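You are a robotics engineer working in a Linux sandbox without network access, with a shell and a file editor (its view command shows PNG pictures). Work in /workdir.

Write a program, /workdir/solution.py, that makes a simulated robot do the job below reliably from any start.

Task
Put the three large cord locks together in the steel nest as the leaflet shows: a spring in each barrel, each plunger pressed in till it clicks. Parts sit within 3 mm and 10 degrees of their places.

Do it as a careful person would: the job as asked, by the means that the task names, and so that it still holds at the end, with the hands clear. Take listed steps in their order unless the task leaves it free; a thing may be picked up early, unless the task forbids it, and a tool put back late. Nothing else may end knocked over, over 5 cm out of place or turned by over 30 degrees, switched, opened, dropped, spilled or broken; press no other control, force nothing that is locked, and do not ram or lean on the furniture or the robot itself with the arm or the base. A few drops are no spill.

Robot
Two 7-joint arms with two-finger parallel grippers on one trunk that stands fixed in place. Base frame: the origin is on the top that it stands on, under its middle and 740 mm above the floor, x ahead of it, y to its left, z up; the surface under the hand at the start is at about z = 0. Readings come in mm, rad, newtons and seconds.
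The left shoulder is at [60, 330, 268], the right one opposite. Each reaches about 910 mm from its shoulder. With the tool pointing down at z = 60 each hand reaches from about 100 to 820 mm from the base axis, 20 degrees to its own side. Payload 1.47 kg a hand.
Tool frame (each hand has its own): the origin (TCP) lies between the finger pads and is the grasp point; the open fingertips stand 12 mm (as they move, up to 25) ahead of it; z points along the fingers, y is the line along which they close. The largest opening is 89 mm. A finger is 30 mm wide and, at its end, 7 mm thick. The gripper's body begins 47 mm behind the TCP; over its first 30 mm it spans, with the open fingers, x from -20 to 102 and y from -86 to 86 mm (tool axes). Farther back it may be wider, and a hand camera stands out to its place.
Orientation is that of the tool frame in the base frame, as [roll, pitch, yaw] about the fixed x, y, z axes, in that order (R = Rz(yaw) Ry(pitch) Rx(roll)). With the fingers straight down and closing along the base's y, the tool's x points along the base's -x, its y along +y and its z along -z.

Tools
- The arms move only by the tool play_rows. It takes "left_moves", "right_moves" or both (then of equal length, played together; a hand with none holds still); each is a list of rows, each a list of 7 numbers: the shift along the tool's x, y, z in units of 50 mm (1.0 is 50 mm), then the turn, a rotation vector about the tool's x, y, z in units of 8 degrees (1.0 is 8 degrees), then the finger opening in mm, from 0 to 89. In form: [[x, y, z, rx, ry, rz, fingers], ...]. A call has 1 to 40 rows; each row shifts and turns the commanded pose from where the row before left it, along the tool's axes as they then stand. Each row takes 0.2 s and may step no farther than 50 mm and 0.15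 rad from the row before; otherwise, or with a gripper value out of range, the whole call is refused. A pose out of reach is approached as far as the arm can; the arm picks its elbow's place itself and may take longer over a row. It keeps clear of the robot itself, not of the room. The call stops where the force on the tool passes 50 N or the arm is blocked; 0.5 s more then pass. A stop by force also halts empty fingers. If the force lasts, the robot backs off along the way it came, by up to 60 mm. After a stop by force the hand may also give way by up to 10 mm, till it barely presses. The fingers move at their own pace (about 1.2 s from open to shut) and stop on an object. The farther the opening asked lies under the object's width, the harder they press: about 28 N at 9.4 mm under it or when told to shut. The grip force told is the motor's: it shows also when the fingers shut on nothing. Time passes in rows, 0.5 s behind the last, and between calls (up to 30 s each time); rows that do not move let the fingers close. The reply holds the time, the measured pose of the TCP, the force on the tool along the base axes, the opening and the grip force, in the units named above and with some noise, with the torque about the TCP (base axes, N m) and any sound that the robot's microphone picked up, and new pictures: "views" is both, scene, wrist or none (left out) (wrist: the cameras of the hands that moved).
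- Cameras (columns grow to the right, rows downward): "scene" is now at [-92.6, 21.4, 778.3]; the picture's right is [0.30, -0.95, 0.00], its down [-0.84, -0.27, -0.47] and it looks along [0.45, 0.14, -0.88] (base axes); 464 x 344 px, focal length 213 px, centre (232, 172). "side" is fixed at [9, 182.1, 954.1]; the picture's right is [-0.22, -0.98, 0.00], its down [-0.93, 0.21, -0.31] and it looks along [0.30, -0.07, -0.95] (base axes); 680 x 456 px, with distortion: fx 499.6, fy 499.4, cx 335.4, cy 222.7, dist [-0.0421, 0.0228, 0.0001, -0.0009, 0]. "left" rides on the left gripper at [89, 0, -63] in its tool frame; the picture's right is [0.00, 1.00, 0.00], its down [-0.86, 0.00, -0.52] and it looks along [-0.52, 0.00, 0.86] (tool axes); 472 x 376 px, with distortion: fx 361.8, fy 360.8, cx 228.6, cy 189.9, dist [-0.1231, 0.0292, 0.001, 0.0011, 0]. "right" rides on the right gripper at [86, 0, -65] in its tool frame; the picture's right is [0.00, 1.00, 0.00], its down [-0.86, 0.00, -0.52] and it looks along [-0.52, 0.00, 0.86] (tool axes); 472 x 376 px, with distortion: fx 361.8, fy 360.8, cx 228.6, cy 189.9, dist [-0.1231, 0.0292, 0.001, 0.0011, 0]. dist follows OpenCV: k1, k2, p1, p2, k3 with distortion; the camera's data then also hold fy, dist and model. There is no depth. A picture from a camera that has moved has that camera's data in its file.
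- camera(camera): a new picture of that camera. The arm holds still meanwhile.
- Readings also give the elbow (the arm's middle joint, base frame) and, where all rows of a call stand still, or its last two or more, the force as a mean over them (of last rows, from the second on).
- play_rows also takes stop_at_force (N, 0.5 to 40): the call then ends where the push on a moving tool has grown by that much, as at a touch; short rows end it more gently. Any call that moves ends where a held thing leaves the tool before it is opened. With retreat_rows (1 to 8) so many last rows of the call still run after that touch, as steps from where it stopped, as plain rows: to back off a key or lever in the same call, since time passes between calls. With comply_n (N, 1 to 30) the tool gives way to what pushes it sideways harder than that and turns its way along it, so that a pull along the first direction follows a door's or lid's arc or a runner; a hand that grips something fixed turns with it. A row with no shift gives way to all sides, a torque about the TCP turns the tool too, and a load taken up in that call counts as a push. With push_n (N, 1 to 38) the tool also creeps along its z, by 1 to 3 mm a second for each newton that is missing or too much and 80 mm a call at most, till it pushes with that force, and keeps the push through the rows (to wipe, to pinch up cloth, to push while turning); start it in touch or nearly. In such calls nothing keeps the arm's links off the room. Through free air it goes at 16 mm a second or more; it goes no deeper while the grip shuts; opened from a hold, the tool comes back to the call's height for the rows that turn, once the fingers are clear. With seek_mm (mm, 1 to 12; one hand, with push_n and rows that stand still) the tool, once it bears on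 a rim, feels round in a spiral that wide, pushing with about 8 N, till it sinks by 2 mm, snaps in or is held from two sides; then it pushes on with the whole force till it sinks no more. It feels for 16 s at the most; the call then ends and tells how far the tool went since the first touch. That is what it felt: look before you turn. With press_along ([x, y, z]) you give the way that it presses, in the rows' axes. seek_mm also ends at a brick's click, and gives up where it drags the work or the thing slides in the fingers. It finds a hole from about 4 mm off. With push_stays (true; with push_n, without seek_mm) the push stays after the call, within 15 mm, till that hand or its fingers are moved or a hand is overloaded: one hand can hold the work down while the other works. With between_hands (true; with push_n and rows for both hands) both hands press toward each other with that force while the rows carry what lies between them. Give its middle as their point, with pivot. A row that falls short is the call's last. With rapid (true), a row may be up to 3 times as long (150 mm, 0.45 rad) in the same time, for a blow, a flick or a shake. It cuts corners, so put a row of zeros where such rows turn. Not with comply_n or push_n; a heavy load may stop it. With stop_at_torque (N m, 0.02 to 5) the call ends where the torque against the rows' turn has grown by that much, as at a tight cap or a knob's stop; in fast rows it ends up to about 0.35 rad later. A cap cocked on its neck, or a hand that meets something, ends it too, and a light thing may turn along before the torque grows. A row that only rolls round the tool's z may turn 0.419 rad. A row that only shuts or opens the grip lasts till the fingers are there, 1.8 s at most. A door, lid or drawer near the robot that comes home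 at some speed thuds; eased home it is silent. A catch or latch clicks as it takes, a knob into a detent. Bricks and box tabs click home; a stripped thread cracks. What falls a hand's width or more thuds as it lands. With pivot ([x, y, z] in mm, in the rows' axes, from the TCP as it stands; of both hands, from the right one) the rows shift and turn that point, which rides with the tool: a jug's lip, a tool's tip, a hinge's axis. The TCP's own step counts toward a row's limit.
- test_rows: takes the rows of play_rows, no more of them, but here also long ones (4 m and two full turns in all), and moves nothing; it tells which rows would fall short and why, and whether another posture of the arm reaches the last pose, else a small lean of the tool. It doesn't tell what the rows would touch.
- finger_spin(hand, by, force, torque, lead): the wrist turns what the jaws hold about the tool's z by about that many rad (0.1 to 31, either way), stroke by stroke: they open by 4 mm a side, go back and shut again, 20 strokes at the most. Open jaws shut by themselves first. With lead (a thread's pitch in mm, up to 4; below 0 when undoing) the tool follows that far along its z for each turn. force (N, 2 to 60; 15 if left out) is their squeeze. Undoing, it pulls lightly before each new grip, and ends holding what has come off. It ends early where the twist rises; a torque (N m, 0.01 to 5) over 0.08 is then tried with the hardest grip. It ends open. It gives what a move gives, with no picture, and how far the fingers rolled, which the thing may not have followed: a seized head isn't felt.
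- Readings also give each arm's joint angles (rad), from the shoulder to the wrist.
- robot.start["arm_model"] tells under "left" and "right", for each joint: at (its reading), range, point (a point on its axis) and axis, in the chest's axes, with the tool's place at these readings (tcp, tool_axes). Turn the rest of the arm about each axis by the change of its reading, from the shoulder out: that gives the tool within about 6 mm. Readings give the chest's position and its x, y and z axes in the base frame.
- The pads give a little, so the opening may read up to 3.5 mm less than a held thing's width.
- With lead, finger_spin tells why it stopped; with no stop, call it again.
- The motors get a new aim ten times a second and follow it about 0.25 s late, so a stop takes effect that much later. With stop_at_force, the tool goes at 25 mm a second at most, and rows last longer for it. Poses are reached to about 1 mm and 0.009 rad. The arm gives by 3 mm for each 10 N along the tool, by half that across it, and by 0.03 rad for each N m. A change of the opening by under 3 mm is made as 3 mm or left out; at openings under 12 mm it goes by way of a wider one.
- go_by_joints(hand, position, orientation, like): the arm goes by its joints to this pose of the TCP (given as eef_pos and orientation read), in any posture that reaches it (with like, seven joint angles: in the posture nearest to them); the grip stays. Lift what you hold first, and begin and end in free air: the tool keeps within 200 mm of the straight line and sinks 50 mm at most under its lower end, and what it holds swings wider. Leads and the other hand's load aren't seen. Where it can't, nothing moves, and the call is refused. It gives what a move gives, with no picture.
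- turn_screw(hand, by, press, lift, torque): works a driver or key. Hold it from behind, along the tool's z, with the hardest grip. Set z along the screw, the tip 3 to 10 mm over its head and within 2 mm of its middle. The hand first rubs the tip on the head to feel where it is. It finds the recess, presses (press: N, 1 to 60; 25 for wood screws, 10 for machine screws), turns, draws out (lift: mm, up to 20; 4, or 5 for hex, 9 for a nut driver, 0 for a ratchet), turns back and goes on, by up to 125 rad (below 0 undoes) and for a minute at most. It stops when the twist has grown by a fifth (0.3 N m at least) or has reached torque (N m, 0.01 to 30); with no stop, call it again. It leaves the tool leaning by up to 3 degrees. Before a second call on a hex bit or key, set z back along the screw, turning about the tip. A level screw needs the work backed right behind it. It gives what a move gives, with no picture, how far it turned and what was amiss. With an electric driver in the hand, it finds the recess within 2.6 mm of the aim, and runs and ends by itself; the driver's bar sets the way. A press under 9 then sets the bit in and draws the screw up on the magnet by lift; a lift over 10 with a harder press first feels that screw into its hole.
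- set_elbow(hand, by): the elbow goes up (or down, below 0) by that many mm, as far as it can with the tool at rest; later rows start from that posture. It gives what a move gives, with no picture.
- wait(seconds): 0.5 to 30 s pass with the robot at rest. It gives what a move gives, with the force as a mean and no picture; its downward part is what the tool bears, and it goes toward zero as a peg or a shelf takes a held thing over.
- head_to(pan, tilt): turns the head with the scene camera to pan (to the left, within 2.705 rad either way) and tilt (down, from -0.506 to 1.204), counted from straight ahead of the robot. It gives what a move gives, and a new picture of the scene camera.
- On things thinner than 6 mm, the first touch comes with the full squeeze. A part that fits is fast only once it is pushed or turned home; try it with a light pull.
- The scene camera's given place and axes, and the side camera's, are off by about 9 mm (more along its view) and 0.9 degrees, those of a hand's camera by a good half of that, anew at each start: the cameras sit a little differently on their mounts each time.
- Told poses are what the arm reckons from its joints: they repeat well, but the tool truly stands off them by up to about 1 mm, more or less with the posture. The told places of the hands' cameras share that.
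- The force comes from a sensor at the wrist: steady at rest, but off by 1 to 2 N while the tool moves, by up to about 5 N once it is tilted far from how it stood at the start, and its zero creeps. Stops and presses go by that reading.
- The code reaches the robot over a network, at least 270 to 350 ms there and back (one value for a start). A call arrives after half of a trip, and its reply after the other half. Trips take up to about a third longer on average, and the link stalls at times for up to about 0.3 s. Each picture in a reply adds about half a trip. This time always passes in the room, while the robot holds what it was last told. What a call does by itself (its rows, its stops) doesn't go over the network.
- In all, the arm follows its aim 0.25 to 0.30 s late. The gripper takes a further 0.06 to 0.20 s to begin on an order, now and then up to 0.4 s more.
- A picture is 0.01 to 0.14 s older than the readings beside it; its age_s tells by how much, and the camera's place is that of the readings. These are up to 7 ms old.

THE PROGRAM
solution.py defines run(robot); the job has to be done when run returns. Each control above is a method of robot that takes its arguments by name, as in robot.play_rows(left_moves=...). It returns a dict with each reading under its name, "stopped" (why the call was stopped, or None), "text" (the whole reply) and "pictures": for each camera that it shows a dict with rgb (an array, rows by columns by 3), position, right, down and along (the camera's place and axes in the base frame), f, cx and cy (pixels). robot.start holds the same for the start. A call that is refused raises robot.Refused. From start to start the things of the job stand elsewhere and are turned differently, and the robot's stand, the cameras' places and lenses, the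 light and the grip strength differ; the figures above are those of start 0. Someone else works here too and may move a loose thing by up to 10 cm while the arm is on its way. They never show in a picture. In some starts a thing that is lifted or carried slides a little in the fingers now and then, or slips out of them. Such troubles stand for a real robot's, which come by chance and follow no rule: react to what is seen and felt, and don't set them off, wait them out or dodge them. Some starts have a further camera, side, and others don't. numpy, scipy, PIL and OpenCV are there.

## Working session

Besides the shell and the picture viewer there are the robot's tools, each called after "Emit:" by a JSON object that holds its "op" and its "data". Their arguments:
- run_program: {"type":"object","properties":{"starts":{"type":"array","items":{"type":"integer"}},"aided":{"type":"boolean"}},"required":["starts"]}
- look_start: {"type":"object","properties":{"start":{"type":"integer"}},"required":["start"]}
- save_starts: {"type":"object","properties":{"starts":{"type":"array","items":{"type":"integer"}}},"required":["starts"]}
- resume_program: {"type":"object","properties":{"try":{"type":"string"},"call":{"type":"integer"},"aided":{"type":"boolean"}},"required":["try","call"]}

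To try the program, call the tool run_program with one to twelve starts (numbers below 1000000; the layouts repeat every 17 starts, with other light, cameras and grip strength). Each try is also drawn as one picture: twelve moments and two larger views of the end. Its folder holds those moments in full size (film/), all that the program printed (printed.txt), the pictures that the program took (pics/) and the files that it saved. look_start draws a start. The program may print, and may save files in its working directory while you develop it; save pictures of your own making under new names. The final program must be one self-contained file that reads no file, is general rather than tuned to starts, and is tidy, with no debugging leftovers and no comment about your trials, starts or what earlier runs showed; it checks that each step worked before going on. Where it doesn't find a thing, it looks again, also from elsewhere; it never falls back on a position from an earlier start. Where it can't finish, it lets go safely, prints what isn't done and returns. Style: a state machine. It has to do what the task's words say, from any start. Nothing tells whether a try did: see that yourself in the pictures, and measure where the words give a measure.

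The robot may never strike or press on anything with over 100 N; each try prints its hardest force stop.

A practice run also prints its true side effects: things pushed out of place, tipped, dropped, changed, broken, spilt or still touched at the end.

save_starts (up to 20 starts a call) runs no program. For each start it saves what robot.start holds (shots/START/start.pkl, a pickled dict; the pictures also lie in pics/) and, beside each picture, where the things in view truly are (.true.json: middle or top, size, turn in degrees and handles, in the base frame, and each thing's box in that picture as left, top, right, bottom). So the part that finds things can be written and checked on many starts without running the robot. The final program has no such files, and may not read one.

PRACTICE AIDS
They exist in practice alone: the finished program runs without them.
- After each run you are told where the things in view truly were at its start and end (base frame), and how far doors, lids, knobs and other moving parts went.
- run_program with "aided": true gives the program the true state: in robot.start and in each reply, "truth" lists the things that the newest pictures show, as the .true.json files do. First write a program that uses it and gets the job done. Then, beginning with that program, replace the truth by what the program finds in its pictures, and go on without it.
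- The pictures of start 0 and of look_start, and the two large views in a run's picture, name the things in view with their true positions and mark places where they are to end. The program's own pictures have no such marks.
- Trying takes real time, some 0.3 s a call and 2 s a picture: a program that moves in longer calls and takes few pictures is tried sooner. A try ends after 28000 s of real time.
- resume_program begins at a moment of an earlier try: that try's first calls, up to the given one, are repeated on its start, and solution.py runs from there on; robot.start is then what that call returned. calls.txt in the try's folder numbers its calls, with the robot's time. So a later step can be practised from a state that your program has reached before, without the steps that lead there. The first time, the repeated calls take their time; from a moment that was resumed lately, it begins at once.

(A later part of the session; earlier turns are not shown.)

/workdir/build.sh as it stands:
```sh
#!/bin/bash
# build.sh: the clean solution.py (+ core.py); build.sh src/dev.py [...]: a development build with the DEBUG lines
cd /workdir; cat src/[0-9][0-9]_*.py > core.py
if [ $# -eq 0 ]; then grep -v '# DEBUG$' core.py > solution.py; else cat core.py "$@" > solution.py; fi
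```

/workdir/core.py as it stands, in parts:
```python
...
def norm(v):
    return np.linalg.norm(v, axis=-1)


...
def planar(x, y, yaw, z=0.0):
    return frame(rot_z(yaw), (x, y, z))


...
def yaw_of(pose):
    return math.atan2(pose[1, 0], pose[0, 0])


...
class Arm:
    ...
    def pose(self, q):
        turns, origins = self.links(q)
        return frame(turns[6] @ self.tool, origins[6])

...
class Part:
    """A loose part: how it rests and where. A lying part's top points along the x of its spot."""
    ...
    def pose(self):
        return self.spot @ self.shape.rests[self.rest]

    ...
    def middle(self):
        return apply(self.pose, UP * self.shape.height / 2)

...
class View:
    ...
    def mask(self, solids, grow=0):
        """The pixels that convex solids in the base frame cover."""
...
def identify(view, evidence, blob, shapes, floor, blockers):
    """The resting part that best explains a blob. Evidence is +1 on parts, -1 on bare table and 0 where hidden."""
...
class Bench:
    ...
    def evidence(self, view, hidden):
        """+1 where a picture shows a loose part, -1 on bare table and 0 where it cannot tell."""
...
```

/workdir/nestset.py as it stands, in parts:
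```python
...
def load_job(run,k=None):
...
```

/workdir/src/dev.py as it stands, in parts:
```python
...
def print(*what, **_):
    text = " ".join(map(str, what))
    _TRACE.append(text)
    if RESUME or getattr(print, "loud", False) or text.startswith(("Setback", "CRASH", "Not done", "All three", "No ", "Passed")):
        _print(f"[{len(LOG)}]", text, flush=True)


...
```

Emit:
{"op": "run_program", "data": {"starts": [357,364,366,368,370,358,361,367]}}

```text
start 357: the program ran to its end; ended at 453 s after 242 calls; force stops 0; side effects: none; picture: runs/057_start357/film.png
truly, at the start (base frame, mm): large lock barrel middle [296.0, 327.0, 18.0], turned 49.0 degrees; large lock spring middle [434.0, 88.0, 7.0], turned 46.0 degrees; large lock barrel middle [451.0, 184.0, 18.0], turned -175.0 degrees; large lock barrel middle [299.0, 83.0, 18.0], turned 155.0 degrees; large lock plunger middle [232.0, 188.0, 6.0], turned 7.0 degrees; large lock plunger middle [442.0, 247.0, 6.0], turned -54.0 degrees; large lock plunger middle [220.0, -154.0, 6.0], turned 104.0 degrees; plunger rack middle [368.0, -65.0, 9.0], turned -90.0 degrees; leaflet middle [609.0, 96.0, 133.0], turned -85.0 degrees; barrel rack middle [368.0, 315.0, 9.0], turned -90.0 degrees
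truly, at the end (base frame, mm): large lock barrel middle [358.0, 83.0, 24.0], turned -91.0 degrees; large lock spring middle [358.0, 167.0, 17.0], turned -37.0 degrees; large lock barrel middle [358.0, 125.0, 24.0], turned 90.0 degrees; large lock barrel middle [358.0, 167.0, 24.0], turned -90.0 degrees; large lock spring middle [359.0, 125.0, 17.0], turned 31.0 degrees; large lock plunger middle [358.0, 167.0, 40.0], turned 89.0 degrees; large lock plunger middle [358.0, 83.0, 40.0], turned 92.0 degrees; large lock plunger middle [358.0, 125.0, 40.0], turned 90.0 degrees; plunger rack middle [368.0, -65.0, 9.0], turned -90.0 degrees
Setback in carry: the barrel has slipped out
All three cord locks are together.

start 364: the program ran to its end; ended at 414 s after 228 calls; force stops 0; side effects: none; picture: runs/057_start364/film.png
truly, at the start (base frame, mm): large lock barrel middle [470.0, 303.0, 18.0], turned 24.0 degrees; large lock barrel middle [320.0, 236.0, 18.0], turned 10.0 degrees; large lock spring middle [447.0, -59.0, 7.0], turned -125.0 degrees; large lock barrel middle [221.0, 221.0, 18.0], turned -55.0 degrees; large lock spring middle [429.0, -84.0, 7.0], turned -33.0 degrees; large lock plunger middle [449.0, 187.0, 6.0], turned 66.0 degrees; large lock plunger middle [245.0, 163.0, 6.0], turned -48.0 degrees; large lock plunger middle [465.0, -180.0, 6.0], turned -154.0 degrees; plunger rack middle [368.0, -65.0, 9.0], turned -90.0 degrees; leaflet middle [627.0, 178.0, 133.0], turned -90.0 degrees; barrel rack middle [368.0, 315.0, 9.0], turned -90.0 degrees
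truly, at the end (base frame, mm): large lock barrel middle [358.0, 125.0, 24.0], turned 90.0 degrees; large lock barrel middle [358.0, 83.0, 24.0], turned -91.0 degrees; large lock spring middle [359.0, 125.0, 17.0], turned 150.0 degrees; large lock barrel middle [358.0, 167.0, 24.0], turned -90.0 degrees; large lock spring middle [359.0, 83.0, 17.0], turned -108.0 degrees; large lock plunger middle [358.0, 83.0, 40.0], turned -94.0 degrees; large lock plunger middle [358.0, 167.0, 40.0], turned -90.0 degrees; large lock plunger middle [358.0, 125.0, 40.0], turned -90.0 degrees; plunger rack middle [368.0, -65.0, 9.0], turned -90.0 degrees
All three cord locks are together.

start 366: the program ran to its end; ended at 396 s after 217 calls; force stops 0; side effects: none; picture: runs/057_start366/film.png
truly, at the start (base frame, mm): large lock barrel middle [430.0, 170.0, 18.0], turned -93.0 degrees; large lock spring middle [409.0, -199.0, 7.0], turned 6.0 degrees; large lock barrel middle [429.0, 37.0, 18.0], turned -125.0 degrees; large lock barrel middle [426.0, 416.0, 18.0], turned -166.0 degrees; large lock spring middle [423.0, 4.0, 7.0], turned -170.0 degrees; large lock plunger middle [361.0, -214.0, 6.0], turned -119.0 degrees; large lock plunger middle [442.0, -129.0, 6.0], turned -80.0 degrees; large lock plunger middle [471.0, -81.0, 6.0], turned 158.0 degrees; plunger rack middle [368.0, -65.0, 9.0], turned -90.0 degrees; barrel rack middle [368.0, 315.0, 9.0], turned -90.0 degrees; leaflet middle [602.0, 212.0, 133.0], turned -88.0 degrees
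truly, at the end (base frame, mm): large lock barrel middle [358.0, 167.0, 24.0], turned -90.0 degrees; large lock barrel middle [358.0, 83.0, 24.0], turned -90.0 degrees; large lock barrel middle [358.0, 125.0, 24.0], turned 89.0 degrees; large lock plunger middle [358.0, 125.0, 40.0], turned -89.0 degrees; large lock plunger middle [358.0, 83.0, 40.0], turned -91.0 degrees; large lock plunger middle [358.0, 167.0, 40.0], turned -89.0 degrees; plunger rack middle [368.0, -65.0, 9.0], turned -90.0 degrees
Setback in take: the fingers did not close on the spring (upright) at (270, 106)
All three cord locks are together.

start 368: the program ran to its end; ended at 240 s after 123 calls; force stops 0; side effects: none; picture: runs/057_start368/film.png
truly, at the start (base frame, mm): large lock barrel middle [275.0, 230.0, 18.0], turned 153.0 degrees; large lock spring middle [319.0, 307.0, 7.0], turned -107.0 degrees; large lock barrel middle [320.0, 347.0, 18.0], turned 5.0 degrees; large lock spring middle [458.0, -18.0, 7.0], turned -79.0 degrees; large lock barrel middle [440.0, 98.0, 18.0], turned 88.0 degrees; large lock spring middle [449.0, -183.0, 7.0], turned 119.0 degrees; large lock plunger middle [479.0, -78.0, 6.0], turned -10.0 degrees; large lock plunger middle [434.0, -217.0, 6.0], turned -93.0 degrees; large lock plunger middle [178.0, -20.0, 6.0], turned -157.0 degrees; leaflet middle [618.0, 95.0, 133.0], turned -92.0 degrees; plunger rack middle [368.0, -65.0, 9.0], turned -90.0 degrees; barrel rack middle [368.0, 315.0, 9.0], turned -90.0 degrees
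truly, at the end (base frame, mm): large lock barrel middle [275.0, 230.0, 18.0], turned 153.0 degrees; large lock spring middle [319.0, 307.0, 7.0], turned -107.0 degrees; large lock barrel middle [358.0, 125.0, 24.0], turned -89.0 degrees; large lock spring middle [458.0, -18.0, 7.0], turned -79.0 degrees; large lock barrel middle [358.0, 167.0, 24.0], turned 90.0 degrees; large lock spring middle [449.0, -183.0, 7.0], turned 119.0 degrees; large lock plunger middle [479.0, -78.0, 6.0], turned -10.0 degrees; large lock plunger middle [434.0, -217.0, 6.0], turned -93.0 degrees; large lock plunger middle [178.0, -20.0, 6.0], turned -157.0 degrees; plunger rack middle [368.0, -65.0, 9.0], turned -90.0 degrees
Passed over in search: no hand can look at (604, -134)
No barrel that can be taken was found.
Not done: cord lock 1 has no spring, no plunger.
Not done: cord lock 2 has no spring, no plunger.
Not done: cord lock 3 has no barrel, no spring, no plunger.

start 370: the program ran to its end; ended at 393 s after 209 calls; force stops 0; side effects: none; picture: runs/057_start370/film.png
truly, at the start (base frame, mm): large lock barrel middle [488.0, 75.0, 18.0], turned 82.0 degrees; large lock spring middle [416.0, -151.0, 7.0], turned 90.0 degrees; large lock barrel middle [177.0, 33.0, 18.0], turned 16.0 degrees; large lock spring middle [268.0, -147.0, 7.0], turned -41.0 degrees; large lock barrel middle [436.0, 483.0, 18.0], turned -94.0 degrees; large lock spring middle [268.0, -171.0, 7.0], turned -108.0 degrees; large lock plunger middle [435.0, 45.0, 6.0], turned 140.0 degrees; large lock plunger middle [266.0, 171.0, 6.0], turned 110.0 degrees; large lock plunger middle [464.0, -77.0, 6.0], turned 91.0 degrees; plunger rack middle [368.0, -65.0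, 9.0], turned -90.0 degrees; barrel rack middle [368.0, 315.0, 9.0], turned -90.0 degrees; leaflet middle [621.0, 212.0, 133.0], turned -88.0 degrees
truly, at the end (base frame, mm): large lock barrel middle [358.0, 83.0, 24.0], turned 90.0 degrees; large lock spring middle [358.0, 166.0, 17.0], turned 66.0 degrees; large lock barrel middle [358.0, 167.0, 24.0], turned -90.0 degrees; large lock spring middle [358.0, 125.0, 17.0], turned -32.0 degrees; large lock barrel middle [358.0, 125.0, 24.0], turned -91.0 degrees; large lock spring middle [359.0, 83.0, 17.0], turned -32.0 degrees; large lock plunger middle [358.0, 125.0, 40.0], turned -91.0 degrees; large lock plunger middle [358.0, 167.0, 40.0], turned -90.0 degrees; large lock plunger middle [358.0, 83.0, 40.0], turned 88.0 degrees; plunger rack middle [368.0, -65.0, 9.0], turned -90.0 degrees
All three cord locks are together.

start 358: the program ran to its end; ended at 626 s after 346 calls; force stops 0; side effects: none; picture: runs/057_start358/film.png
truly, at the start (base frame, mm): large lock barrel middle [210.0, 85.0, 18.0], turned -123.0 degrees; large lock spring middle [309.0, -486.0, 7.0], turned -2.0 degrees; large lock barrel middle [159.0, -127.0, 18.0], turned -19.0 degrees; large lock barrel middle [120.0, 51.0, 18.0], turned 155.0 degrees; large lock spring middle [346.0, -380.0, 7.0], turned 33.0 degrees; large lock plunger middle [334.0, 31.0, 6.0], turned 153.0 degrees; large lock plunger middle [346.0, -219.0, 6.0], turned -141.0 degrees; large lock plunger middle [216.0, -55.0, 6.0], turned -106.0 degrees; leaflet middle [496.0, -208.0, 133.0], turned -89.0 degrees; plunger rack middle [268.0, -365.0, 9.0], turned -90.0 degrees; barrel rack middle [268.0, 15.0, 9.0], turned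 -90.0 degrees
truly, at the end (base frame, mm): large lock barrel middle [258.0, -175.0, 24.0], turned -90.0 degrees; large lock spring middle [258.0, -176.0, 17.0], turned 60.0 degrees; large lock barrel middle [258.0, -133.0, 24.0], turned 90.0 degrees; large lock spring middle [258.0, -217.0, 17.0], turned 121.0 degrees; large lock barrel middle [258.0, -217.0, 24.0], turned 90.0 degrees; large lock spring middle [258.0, -134.0, 17.0], turned 33.0 degrees; large lock plunger middle [258.0, -133.0, 40.0], turned -89.0 degrees; large lock plunger middle [258.0, -175.0, 40.0], turned -88.0 degrees; large lock plunger middle [258.0, -217.0, 40.0], turned -90.0 degrees
All three cord locks are together.

start 361: the program ran to its end; ended at 462 s after 206 calls; force stops 0; side effects: none; picture: runs/057_start361/film.png
truly, at the start (base frame, mm): large lock barrel middle [356.0, -184.0, 18.0], turned -87.0 degrees; large lock barrel middle [181.0, 124.0, 18.0], turned -179.0 degrees; large lock barrel middle [163.0, -186.0, 18.0], turned -164.0 degrees; large lock spring middle [308.0, -251.0, 7.0], turned -126.0 degrees; large lock plunger middle [208.0, -10.0, 6.0], turned -180.0 degrees; large lock plunger middle [201.0, -160.0, 6.0], turned 171.0 degrees; large lock plunger middle [191.0, -271.0, 6.0], turned -113.0 degrees; leaflet middle [494.0, -207.0, 133.0], turned -94.0 degrees; barrel rack middle [268.0, 15.0, 9.0], turned -90.0 degrees; plunger rack middle [268.0, -365.0, 9.0], turned -90.0 degrees
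truly, at the end (base frame, mm): large lock barrel middle [258.0, -175.0, 24.0], turned -90.0 degrees; large lock spring middle [132.0, -364.0, 7.0], turned -102.0 degrees; large lock barrel middle [258.0, -217.0, 24.0], turned -90.0 degrees; large lock barrel middle [258.0, -133.0, 24.0], turned -90.0 degrees; large lock plunger middle [208.0, -10.0, 6.0], turned -180.0 degrees; large lock plunger middle [201.0, -160.0, 6.0], turned 171.0 degrees; large lock plunger middle [191.0, -271.0, 6.0], turned -113.0 degrees
Setback in take: the fingers did not close on the spring (upright) at (179, -331)
Passed over in search: no hand can look at (131, -364)
Passed over in search: the right hand did not arrive: it fell short
Passed over in search: no hand can look at (-18, 328)
Passed over in search: no hand can look at (128, -276)
No spring that can be taken was found.
Not done: cord lock 1 has no plunger.
Not done: cord lock 2 has no plunger.
Not done: cord lock 3 has no spring, no plunger.

start 367: the program ran to its end; ended at 404 s after 226 calls; force stops 0; side effects: none; picture: runs/057_start367/film.png
truly, at the start (base frame, mm): large lock barrel middle [409.0, -67.0, 18.0], turned -3.0 degrees; large lock spring middle [643.0, -331.0, 7.0], turned 154.0 degrees; large lock barrel middle [315.0, -248.0, 18.0], turned 66.0 degrees; large lock spring middle [443.0, -218.0, 7.0], turned 120.0 degrees; large lock barrel middle [108.0, 26.0, 18.0], turned 76.0 degrees; large lock spring middle [574.0, -242.0, 7.0], turned 136.0 degrees; large lock plunger middle [500.0, -146.0, 6.0], turned 0.0 degrees; large lock plunger middle [282.0, -93.0, 6.0], turned 92.0 degrees; large lock plunger middle [434.0, -377.0, 6.0], turned 52.0 degrees;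 plunger rack middle [518.0, -281.0, 9.0], turned -45.0 degrees; leaflet middle [597.0, 9.0, 133.0], turned -46.0 degrees; barrel rack middle [250.0, -12.0, 9.0], turned -45.0 degrees
truly, at the end (base frame, mm): large lock barrel middle [347.0, -124.0, 24.0], turned -45.0 degrees; large lock barrel middle [377.0, -153.0, 24.0], turned 135.0 degrees; large lock spring middle [407.0, -182.0, 17.0], turned 114.0 degrees; large lock barrel middle [407.0, -183.0, 24.0], turned 135.0 degrees; large lock plunger middle [347.0, -124.0, 40.0], turned -45.0 degrees; large lock plunger middle [407.0, -183.0, 40.0], turned -44.0 degrees; large lock plunger middle [377.0, -153.0, 40.0], turned -43.0 degrees
All three cord locks are together.
```

```bash
cd /workdir && cat pics.py && ls runs/057_start368/pics/*.png | tr '\n' ' ' | sed 's#runs/057_start368/pics/##g' && ./build.sh src/dev.py && cat src/40_find.py | sed -n 102,205p
```

```text
"""pics.py RUN first last [scale cols [x0 y0 x1 y1]]: plain pictures of a log"""
import sys,pickle,glob,numpy as np,cv2
run=sorted(glob.glob(f'runs/{sys.argv[1]}*'))[0]
start,log=pickle.load(open(run+'/log.pkl','rb'))
lo,hi=int(sys.argv[2]),int(sys.argv[3]); K=float(sys.argv[4]) if len(sys.argv)>4 else 1; C=int(sys.argv[5]) if len(sys.argv)>5 else 4
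box=list(map(int,sys.argv[6:10])) or [0,0,472,376]
ims=[]
for i,(n,a,r) in enumerate(log,1):
    if lo<=i<=hi and n=='camera':
        im=np.ascontiguousarray(list(r['pictures'].values())[0]['rgb'][box[1]:box[3],box[0]:box[2],::-1]).astype(np.uint8)
        im=cv2.resize(im,None,fx=K,fy=K,interpolation=cv2.INTER_CUBIC); cv2.putText(im,str(i),(3,15),0,0.5,(0,0,255),1); ims.append(im)
while len(ims)%C: ims.append(ims[0]*0)
cv2.imwrite('v/m.png',np.vstack([np.hstack(ims[i:i+C]) for i in range(0,len(ims),C)]))
000_left.png 000_right.png 000_scene.png 000_side.png 008_left.png 010_left.png 013_left.png 015_left.png 019_left.png 024_right.png 029_right.png 033_right.png 040_right.png 052_right.png 056_right.png 064_right.png 071_right.png 075_right.png 078_right.png 080_right.png 083_right.png 085_right.png 087_right.png 090_right.png 092_right.png 097_left.png 101_right.png 105_left.png 109_right.png 112_right.png 115_right.png 117_right.png 122_left.png 126_left.png 128_left.png 130_left.png 132_left.png 136_left.png 139_left.png 142_left.png 144_left.png 147_left.png 149_left.png     """A rack's box with its sides laid on the picture's edges, if enough of them show."""
    to_camera, (length, width, height) = inv(view.pose), rack.half

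    def box(x):
        return Box(rack.pose @ planar(0, 0, x[4]), (-length - x[0], length + x[1]), (-width - x[2], width + x[3]),
                   (-height, height), 0.6, light=True)

    hidden = [apply(to_camera, solid) for solid in blockers]
    sight = Sight(view, 60 * brown, lambda x: [apply(to_camera, box(x).corners)], lambda x: hidden)
    x = fit([sight], np.zeros(5), (2, 2, 2, 2, 0.01), (10, 6, 3, 2))
    return box(x) if sight.hits > 40 and sight.match > 0.5 else rack


def part_sights(view, shape, pose, parameters, blockers, behind=(), cue=None):
    """A part's outline and then those of its openings that face the camera; `pose` maps parameters to its pose.

    The outline is left out where it runs in front of the solids `behind`, against which it would show badly.
    """
    to_camera = inv(view.pose)
    hidden, dark = ([apply(to_camera, solid) for solid in solids] for solids in (blockers, behind))
    cue = shape.cue if cue is None else cue
    sights = [Sight(view, cue, lambda x: shape.at(to_camera @ pose(x)), lambda x: hidden + dark)]
    eye = apply(inv(pose(np.zeros(parameters))), view.pose[:3, 3])
    rims = [rim for rim, facing in shape.openings if unit(eye - rim.mean(0)) @ facing > 0.3]
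    if rims and norm(eye) < CLOSE_LOOK:
        sights.append(Sight(view, CUE_HOLLOW, lambda x: [apply(to_camera @ pose(x), rim) for rim in rims],
                            lambda x: hidden, weight=2.0, contrast=6.0))
    return sights


def settle(view, part, blockers):
    """Lay a resting part's outlines on the picture's edges; gives the part and how much of each was found."""
    rest, cue = part.shape.rests[part.rest], None
    if part.shape is SPRING and part.spot[2, 3] > 0:
        cue = 200 * solid_coils(view.tint, coil_gap(view, part.middle))
    sights = part_sights(view, part.shape, lambda x: part.spot @ planar(*x) @ rest, 3, blockers, cue=cue)
    distance = norm(view.pose[:3, 3] - part.middle)
    wide = 1.5 + 400 / distance
    x = fit(sights, np.zeros(3), (3, 3, 0.3), (wide, 0.7 * wide, 2, 1.5))
    return replace(part, spot=part.spot @ planar(*x), seen_from=distance), [sight.match for sight in sights]


def right_way_round(view, barrel, blockers):
    """Tell by a barrel's openings what its outline does not: which end is the mouth, and just how it is turned."""
    def turned(degrees):
        return settle(view, replace(barrel, spot=barrel.spot @ planar(0, 0, rad(degrees))), blockers)

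    if barrel.lying:
        return max(map(turned, (0, 180)), key=lambda result: sum(result[1][1:]))[0]
    upright, found = max(map(turned, (0, -16, 16, -32, 32)), key=lambda result: sum(result[1]))
    inverted, rival = settle(view, replace(upright, rest="inverted"), blockers)
    return inverted if sum(rival[1:]) > sum(found[1:]) + 0.15 else upright


def guesses(shapes, close):
    """The ways that such parts may rest, with weights for the usual ones. Rare ones count only from close by."""
    weights = {BARREL: {"upright": 1.0, "flat": 0.95, "edge": 0.95}, SPRING: {"upright": 1.0, "flat": 0.93},
               PLUNGER: {"flat": 1.0, "edge": 0.95, "inverted": 0.88, "upright": 0.85}}
    for shape in shapes:
        for rest, weight in weights[shape].items():
            if weight < 0.9 and not close:
                continue
            span = 360 if shape is PLUNGER and rest in ("flat", "edge") else 180
            for yaw in range(0, 1 if (shape, rest) == (SPRING, "upright") else span, 15):
                yield shape, rest, rad(yaw), weight


def identify(view, evidence, blob, shapes, floor, blockers):
    """The resting part that best explains a blob. Evidence is +1 on parts, -1 on bare table and 0 where hidden."""
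    if SPRING in shapes:    # thin coils blur into the ground, so that they show too small
        grown = cv2.dilate(np.float32(evidence * blob), None)
        blob = (grown > 0) & ((evidence < 0) | blob)
        evidence = np.where(blob, grown, evidence)
    rows, columns = np.nonzero(blob)
    centre, slack = np.array([columns.mean(), rows.mean()]), 4 + int(0.3 * max(np.ptp(rows), np.ptp(columns)))
    pad = 200 + slack
    padded = np.pad(evidence * ((evidence < 0) | blob), pad).astype(np.float32)
    best = {}
    for shape, rest, yaw, weight in guesses(shapes, norm(view.on_level(centre, 7) - view.pose[:3, 3]) < CLOSE_LOOK):
        level = Part(shape, rest, shift(z=floor)).middle[2]
        part = Part(shape, rest, planar(*view.on_level(centre, level)[:2], yaw, floor))
        mask = view.mask(part.solids).astype(np.uint8)
        x, y, w, h = cv2.boundingRect(mask)
        if w:
            window = padded[y + 200:y + h + pad + slack, x + 200:x + w + pad + slack]
            scores = cv2.matchTemplate(window, mask[y:y + h, x:x + w].astype(np.float32), cv2.TM_CCORR)
            _, score, _, offset = cv2.minMaxLoc(scores)
            if score * weight > best.get((shape, rest), (0,))[0]:
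                spot = planar(*view.on_level(centre + offset - slack, level)[:2], yaw, floor)
                best[shape, rest] = score * weight, weight, replace(part, spot=spot)
    top, results = max((score for score, _, _ in best.values()), default=0), []
    for score, weight, part in best.values():
        if score > 0.8 * top:
            part, (match, *_) = settle(view, part, blockers)
            cover = padded[pad:-pad, pad:-pad][view.mask(part.solids)]
            hits, misses = cover.clip(0, 1).sum(), -cover.clip(-1, 0).sum()
            results.append((weight * (hits / (evidence[blob].sum() + misses) + 0.3 * match),
                            hits / max(hits + misses, 1), (hits + misses) / max(len(cover), 1), part))
    _, filled, visible, part = max(results, key=lambda result: result[0], default=(0, 0, 0, None))
    if part and part.shape is BARREL and part.seen_from < CLOSE_LOOK:
        part = right_way_round(view, part, blockers)
    return filled, visible, part
```

Emit:
{"op": "run_program", "data": {"starts": [368]}}

```text
start 368: the program ran to its end; ended at 234 s after 121 calls; force stops 0; side effects: none; picture: runs/058_start368/film.png
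truly, at the start (base frame, mm): large lock barrel middle [275.0, 230.0, 18.0], turned 153.0 degrees; large lock spring middle [319.0, 307.0, 7.0], turned -107.0 degrees; large lock barrel middle [320.0, 347.0, 18.0], turned 5.0 degrees; large lock spring middle [458.0, -18.0, 7.0], turned -79.0 degrees; large lock barrel middle [440.0, 98.0, 18.0], turned 88.0 degrees; large lock spring middle [449.0, -183.0, 7.0], turned 119.0 degrees; large lock plunger middle [479.0, -78.0, 6.0], turned -10.0 degrees; large lock plunger middle [434.0, -217.0, 6.0], turned -93.0 degrees; large lock plunger middle [178.0, -20.0, 6.0], turned -157.0 degrees; leaflet middle [618.0, 95.0, 133.0], turned -92.0 degrees; plunger rack middle [368.0, -65.0, 9.0], turned -90.0 degrees; barrel rack middle [368.0, 315.0, 9.0], turned -90.0 degrees
truly, at the end (base frame, mm): large lock barrel middle [275.0, 230.0, 18.0], turned 153.0 degrees; large lock spring middle [319.0, 307.0, 7.0], turned -107.0 degrees; large lock barrel middle [358.0, 125.0, 24.0], turned -90.0 degrees; large lock spring middle [458.0, -18.0, 7.0], turned -79.0 degrees; large lock barrel middle [358.0, 167.0, 24.0], turned 90.0 degrees; large lock spring middle [449.0, -183.0, 7.0], turned 119.0 degrees; large lock plunger middle [479.0, -78.0, 6.0], turned -10.0 degrees; large lock plunger middle [434.0, -217.0, 6.0], turned -93.0 degrees; large lock plunger middle [178.0, -20.0, 6.0], turned -157.0 degrees; plunger rack middle [368.0, -65.0, 9.0], turned -90.0 degrees
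[61] Passed over in search: no hand can look at (603, -134)
[118] No barrel that can be taken was found.
[121] Not done: cord lock 1 has no spring, no plunger.
[121] Not done: cord lock 2 has no spring, no plunger.
[121] Not done: cord lock 3 has no barrel, no spring, no plunger.
```

```bash
cd /workdir && ./build.sh && md5sum solution.py
```

```text
2121518a300bf6880e1fcf8435922855  solution.py
```

```bash
cd /workdir && grep -n "==\|loose" runs/058_start368/trace.txt | cut -c1-420 | head -50; python3 pics.py 058_start368 1 70 0.68 4
```

```text
1:== locate call 0 t=0
2:== survey call 2 t=3
3:   loose: barrel (upright) at (320, 347); spring (upright) at (318, 306); plunger (flat) at (480, -76); plunger (flat) at (179, -21); plunger (flat) at (436, -216); spring (flat) at (449, -182); barrel (upright) at (440, 99); spring (upright) at (459, -17); plunger (upright) at (272, 229) puzzles []
4:== approach call 22 t=41 right barrel (upright) at (440, 99) cost 0.5/0.0 tilt 0 pocket 0
5:== take call 25 t=50
7:== carry call 29 t=59
10:== insert call 31 t=60
12:== leave_in_place call 33 t=68
13:== check_barrel call 36 t=72
15:== approach call 37 t=72 right barrel (upright) at (320, 347) cost 0.8/0.5 tilt 15 pocket 1
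16:== take call 40 t=78
18:== carry call 44 t=86
21:== insert call 46 t=89
23:== leave_in_place call 48 t=96
24:== check_barrel call 51 t=100
26:== sweep call 52 t=100
27:== search call 52 t=100
28:== sweep call 55 t=106
29:== search call 55 t=106
30:== sweep call 57 t=114
31:== search call 57 t=114
32:== sweep call 59 t=117
33:== search call 59 t=117
34:== sweep call 61 t=121
35:== search call 61 t=121
37:== sweep call 61 t=121
38:== search call 61 t=121
39:== sweep call 63 t=124
40:== search call 63 t=124
41:== sweep call 65 t=128
42:== search call 65 t=128
43:== sweep call 67 t=131
44:== search call 67 t=131
45:== sweep call 69 t=134
46:== search call 69 t=134
47:== sweep call 74 t=143
48:== search call 74 t=143
49:== sweep call 77 t=148
50:== search call 77 t=148
51:== sweep call 80 t=155
52:== search call 80 t=155
53:== sweep call 83 t=163
54:== search call 83 t=163
55:== sweep call 85 t=166
56:== search call 85 t=166
57:== sweep call 87 t=169
58:== search call 87 t=169
59:== sweep call 89 t=173
60:== search call 89 t=173
61:== sweep call 91 t=176
```

View /workdir/v/m.png

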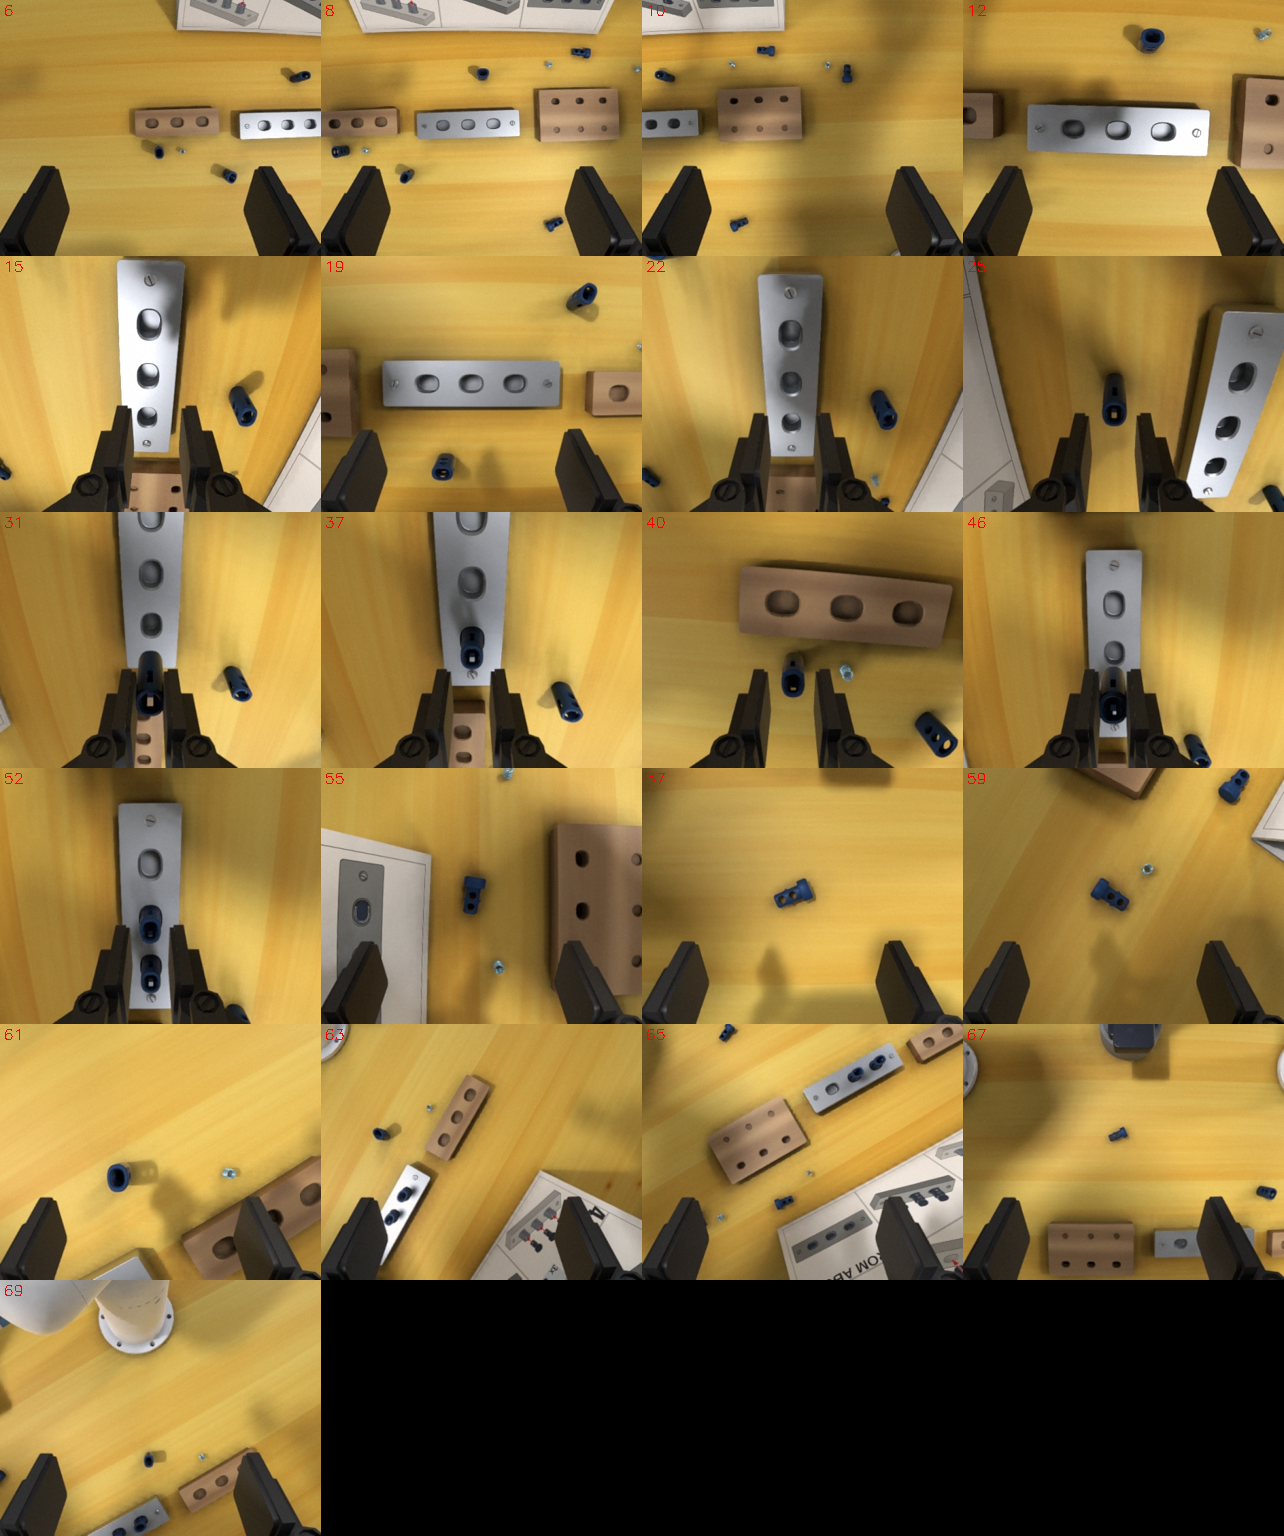

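```bash
cd /workdir && cat t64.py; cat > t75.py <<'EOF'
from nestset import *
import cv2
run='runs/058_start368'
start,log=pickle.load(open(run+'/log.pkl','rb')); snaps=pickle.load(open(run+'/snaps.pkl','rb'))
for k in sorted(snaps):
    if k<22: continue
    job=load_job(run,k)
    print(k,snaps[k][0],[(str(p),round(p.seen_from),round(np.degrees(S.yaw_of(p.spot)))) for p in job.bench.loose if S.norm(p.middle[:2]-[275,230])<30])
EOF
python3 t75.py; sed -n 1,215p src/30_view.py | grep -n "def tones" -B2 -A22
```

```text
"""Replays the logged pictures through scan from each snapshot, and lists the parts that result."""
from nestset import *
import json
def look(job,h,pic):
    h.call=lambda *a,**k:{'pictures':{h.side:pic}}
    return h.look()
out={}
for run in sys.argv[2:]:
    start,log=pickle.load(open(run+'/log.pkl','rb')); snaps=pickle.load(open(run+'/snaps.pkl','rb')); keys=sorted(snaps)
    for k,k2 in zip(keys,keys[1:]):
        if snaps[k][0] in('locate','survey','carry'): continue
        cams=[i for i in range(k,k2) if log[i][0]=='camera']
        if not cams: continue
        job=load_job(run,k)
        if not any(p.seen_from>200 for p in job.bench.loose): continue
        i=cams[0]
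        for n,a,r in log[k:i+1]:
            if not isinstance(r,str): job.hands[0].readings.update(r)
        h=job.hands[log[i][1]['camera']=='right']
        job.bench.scan(look(job,h,log[i][2]['pictures'][h.side]))
        out[f'{run[5:]} {i+1}']=sorted(map(str,job.bench.loose))+[f'puzzle {p[0]:.0f},{p[1]:.0f}' for p in job.bench.puzzles]
json.dump(out,open(sys.argv[1],'w'))
22 choose [('plunger (upright) at (272, 229)', 200, 159)]
25 take [('plunger (upright) at (272, 229)', 200, 159)]
29 carry [('plunger (upright) at (272, 229)', 200, 159)]
31 insert [('plunger (upright) at (272, 229)', 200, 159)]
33 leave_in_place [('plunger (upright) at (272, 229)', 200, 159)]
36 check_barrel [('plunger (upright) at (272, 229)', 200, 159)]
37 choose [('plunger (upright) at (272, 229)', 200, 159)]
40 take [('plunger (upright) at (272, 229)', 200, 159)]
44 carry [('plunger (upright) at (272, 229)', 200, 159)]
46 insert [('plunger (upright) at (272, 229)', 200, 159)]
48 leave_in_place [('plunger (upright) at (272, 229)', 200, 159)]
51 check_barrel [('plunger (upright) at (272, 229)', 200, 159)]
52 choose [('plunger (upright) at (272, 229)', 200, 159)]
55 choose [('plunger (upright) at (272, 229)', 200, 159)]
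57 choose [('plunger (upright) at (272, 229)', 200, 159)]
59 choose [('plunger (upright) at (272, 229)', 200, 159)]
61 choose [('plunger (upright) at (272, 229)', 200, 159)]
63 choose [('plunger (upright) at (272, 229)', 200, 159)]
65 choose [('plunger (upright) at (272, 229)', 200, 159)]
67 choose [('plunger (upright) at (272, 229)', 200, 159)]
69 choose [('plunger (upright) at (272, 229)', 200, 159)]
74 choose [('plunger (upright) at (272, 229)', 200, 159)]
77 choose [('plunger (upright) at (272, 229)', 200, 159)]
80 choose [('plunger (upright) at (272, 229)', 200, 159)]
83 choose [('plunger (upright) at (272, 229)', 200, 159)]
85 choose [('plunger (upright) at (272, 229)', 200, 159)]
87 choose [('plunger (upright) at (272, 229)', 200, 159)]
89 choose [('plunger (upright) at (272, 229)', 200, 159)]
91 choose [('plunger (upright) at (272, 229)', 200, 159)]
94 choose [('plunger (upright) at (272, 229)', 200, 159)]
97 choose [('plunger (upright) at (272, 229)', 200, 159)]
99 choose [('plunger (upright) at (272, 229)', 200, 159)]
101 choose [('plunger (upright) at (272, 229)', 200, 159)]
103 choose [('plunger (upright) at (272, 229)', 200, 159)]
106 choose [('plunger (upright) at (272, 229)', 200, 159)]
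109 choose [('plunger (upright) at (272, 229)', 200, 159)]
111 choose [('plunger (upright) at (272, 229)', 200, 159)]
113 choose [('plunger (upright) at (272, 229)', 200, 159)]
116 choose [('plunger (upright) at (272, 229)', 200, 159)]
118 choose [('plunger (upright) at (272, 229)', 200, 159)]
84-
85-    @cached_property
86:    def tones(self):
87-        """Logs of blue over green, red over green and green, each less that of the table's wood."""
88-        r, g, b = np.log(cv2.GaussianBlur(self.rgb, (0, 0), 0.7) + 8).transpose(2, 0, 1)
89-        tones = np.dstack([b - g, r - g, g])
90-        wood = (b - g < -0.45) & (r - g > 0)
91-        return tones - (np.median(tones[wood], 0) if wood.mean() > 0.02 else np.float32([-0.7, 0.17, 5.0]))
92-
93-    @cached_property
94-    def tint(self):
95-        """A spring's wire is a little bluer and greener than the nest's steel, in light and in shade."""
96-        red, green, blue = np.log(self.rgb + 12).transpose(2, 0, 1)
97-        return (green + blue) / 2 - red
98-
99-
100-HULL_SCALE = 360.0
101-
102-
103-def hull_of(seen):
104-    """Indices and undistorted picture places of the corners of a solid's outline."""
105-    flat = (seen[:, :2] / seen[:, 2:] * HULL_SCALE).astype(np.float32)
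106-    order = cv2.convexHull(flat, returnPoints=False).ravel()
107-    return order, flat[order]
108-
```

```bash
cd /workdir && cat > t76.py <<'EOF'
from nestset import *
import cv2
run='runs/058_start368'
start,log=pickle.load(open(run+'/log.pkl','rb')); snaps=pickle.load(open(run+'/snaps.pkl','rb'))
def look(job,h,pic):
    h.call=lambda *a,**k:{'pictures':{h.side:pic}}
    return h.look()
ims=[]
for i in (19,31,37,40,61,63):
    job=load_job(run,max(22,max(k for k in snaps if k<i)))
    for n,a,r in log[:i]:
        if not isinstance(r,str): job.hands[0].readings.update(r)
    h=job.hands[log[i-1][1]['camera']=='right']; v=look(job,h,log[i-1][2]['pictures'][h.side]); b=job.bench
    covers=b.covers(v); hidden=v.mask(covers,4); ev=b.evidence(v,hidden)
    true=S.Part(S.BARREL,'upright',S.planar(275,230,np.radians(153)))
    m=v.mask(true.solids); n,lab=cv2.connectedComponents((ev>0).astype(np.uint8)); blob=lab==np.bincount(lab[m&(lab>0)]).argmax()
    orig=S.settle; rec=[]
    def spy(view,part,bl):
        p,mm=orig(view,part,bl); cover=(ev*((ev<0)|blob))[view.mask(p.solids)]; hits,miss=cover.clip(0,1).sum(),-cover.clip(-1,0).sum()
        rec.append(p); print('    ',p,'iou %.2f'%(hits/(ev[blob].sum()+miss)),np.round(mm,2)); return p,mm
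    S.settle=spy; keep=S.right_way_round; S.right_way_round=lambda v,p,b:p
    f,vis,p=S.identify(v,ev,blob,(S.BARREL,S.PLUNGER),0.0,covers); S.settle=orig; S.right_way_round=keep
    print(i,'dist',round(S.norm(v.pose[:3,3]-true.middle)),p,round(f,2),round(vis,2))
    ys,xs=np.nonzero(blob); cx,cy=int(xs.mean()),int(ys.mean())
    def crop(im): return cv2.resize(cv2.copyMakeBorder(im,50,50,50,50,0)[cy:cy+100,cx:cx+100],None,fx=2.2,fy=2.2,interpolation=cv2.INTER_NEAREST)
    rgb=np.ascontiguousarray(v.rgb[...,::-1]).astype(np.uint8); e=np.dstack([((ev+1)*127).astype(np.uint8)]*3); o=rgb.copy()
    cv2.drawContours(o,cv2.findContours(v.mask(p.solids).astype(np.uint8),0,1)[0],-1,(0,0,255),1)
    ims.append(np.vstack([crop(rgb),crop(e),crop(o)]))
cv2.imwrite('v/m.png',np.hstack(ims))
EOF
python3 t76.py
```

```text
     barrel (upright) at (276, 230) iou 0.86 [0.85]
     plunger (flat) at (271, 235) iou 0.81 [0.38]
19 dist 263 barrel (upright) at (276, 230) 0.86 0.92
     barrel (upright) at (275, 231) iou 0.89 [1.]
     barrel (flat) at (269, 245) iou 0.83 [0.57 0.17]
     barrel (edge) at (269, 239) iou 0.87 [0.53 0.67]
31 dist 251 barrel (upright) at (275, 231) 0.89 0.94
     barrel (upright) at (275, 231) iou 0.87 [1.   0.69]
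     barrel (edge) at (268, 241) iou 0.88 [0.55 0.67]
37 dist 233 barrel (upright) at (275, 231) 0.87 0.79
40 dist 229 None 0 0Traceback (most recent call last):
  File "/workdir/t76.py", line 27, in <module>
    cv2.drawContours(o,cv2.findContours(v.mask(p.solids).astype(np.uint8),0,1)[0],-1,(0,0,255),1)
                                               ^^^^^^^^
AttributeError: 'NoneType' object has no attribute 'solids'
```

View /workdir/v/m.png

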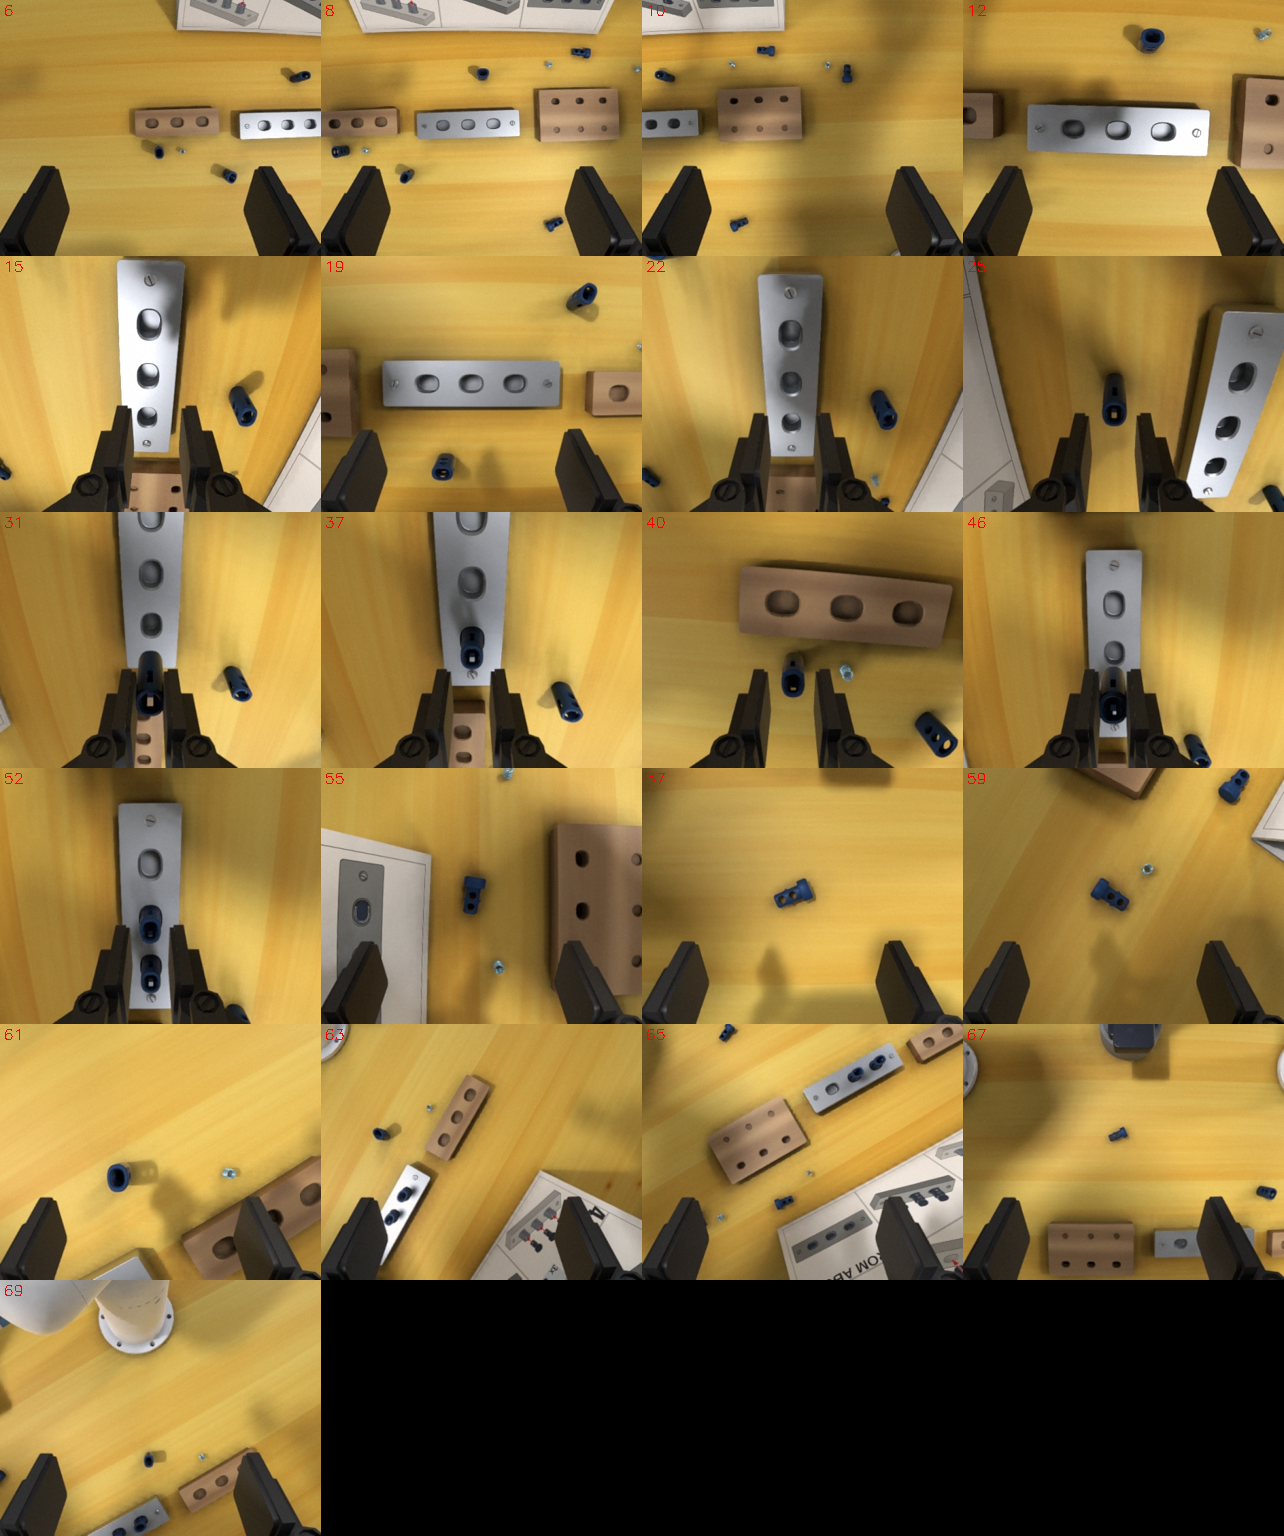

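```bash
cd /workdir && cat > t76.py <<'EOF'
from nestset import *
import cv2
run='runs/058_start368'
start,log=pickle.load(open(run+'/log.pkl','rb')); snaps=pickle.load(open(run+'/snaps.pkl','rb'))
def look(job,h,pic):
    h.call=lambda *a,**k:{'pictures':{h.side:pic}}
    return h.look()
ims=[]
for i in (12,15,19,22,37,40,61,63):
    job=load_job(run,max(22,max(k for k in snaps if k<i)))
    for n,a,r in log[:i]:
        if not isinstance(r,str): job.hands[0].readings.update(r)
    h=job.hands[log[i-1][1]['camera']=='right']; v=look(job,h,log[i-1][2]['pictures'][h.side]); b=job.bench
    covers=b.covers(v); hidden=v.mask(covers,4); ev=b.evidence(v,hidden)
    true=S.Part(S.BARREL,'upright',S.planar(275,230,np.radians(153)))
    m=v.mask(true.solids); n,lab=cv2.connectedComponents((ev>0).astype(np.uint8))
    print(i,'dist',round(S.norm(v.pose[:3,3]-true.middle)),m.sum(),(m&(lab>0)).sum(),(m&hidden).sum())
    if not m.any(): continue
    p=None
    if (m&(lab>0)).any():
        blob=lab==np.bincount(lab[m&(lab>0)]).argmax()
        orig=S.settle
        def spy(view,part,bl):
            p,mm=orig(view,part,bl); cover=(ev*((ev<0)|blob))[view.mask(p.solids)]; hits,miss=cover.clip(0,1).sum(),-cover.clip(-1,0).sum()
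            print('    ',p,'iou %.2f'%(hits/(ev[blob].sum()+miss)),np.round(mm,2)); return p,mm
        S.settle=spy; keep=S.right_way_round; S.right_way_round=lambda v,p,b:p
        f,vis,p=S.identify(v,ev,blob,(S.BARREL,S.PLUNGER),0.0,covers); S.settle=orig; S.right_way_round=keep
        print('  ->',p,round(f,2),round(vis,2))
    ys,xs=np.nonzero(m); cx,cy=int(xs.mean()),int(ys.mean())
    def crop(im): return cv2.resize(cv2.copyMakeBorder(im,50,50,50,50,0)[cy:cy+100,cx:cx+100],None,fx=2,fy=2,interpolation=cv2.INTER_NEAREST)
    rgb=np.ascontiguousarray(v.rgb[...,::-1]).astype(np.uint8); e=np.dstack([((ev+1)*127).astype(np.uint8)]*3); o=rgb.copy()
    if p: cv2.drawContours(o,cv2.findContours(v.mask(p.solids).astype(np.uint8),0,1)[0],-1,(0,0,255),1)
    ims.append(np.vstack([crop(rgb),crop(e),crop(o)]))
cv2.imwrite('v/m.png',np.hstack(ims))
EOF
python3 t76.py
```

```text
12 dist 270 1247 0 1247
15 dist 192 0 0 0
19 dist 263 1285 1065 0
     barrel (upright) at (276, 230) iou 0.86 [0.85]
     plunger (flat) at (271, 235) iou 0.81 [0.38]
  -> barrel (upright) at (276, 230) 0.86 0.92
22 dist 196 244 176 0
     plunger (flat) at (255, 227) iou 0.71 [0.56]
     plunger (edge) at (257, 227) iou 0.77 [1.]
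     plunger (inverted) at (262, 228) iou 0.86 [1.]
     plunger (upright) at (272, 229) iou 0.95 [1.]
  -> plunger (upright) at (272, 229) 0.97 0.92
37 dist 233 1853 1312 224
     barrel (upright) at (275, 231) iou 0.87 [1.   0.69]
     barrel (edge) at (268, 241) iou 0.88 [0.55 0.67]
  -> barrel (upright) at (275, 231) 0.87 0.79
40 dist 229 2534 35 2453
  -> None 0 0
61 dist 194 1343 1231 0
     barrel (upright) at (275, 230) iou 0.93 [0.75 0.76]
  -> barrel (upright) at (275, 230) 0.94 0.95
63 dist 422 430 326 0
     barrel (upright) at (275, 230) iou 0.80 [0.93]
     plunger (flat) at (274, 230) iou 0.68 [0.32]
  -> barrel (upright) at (275, 230) 0.81 0.9
```

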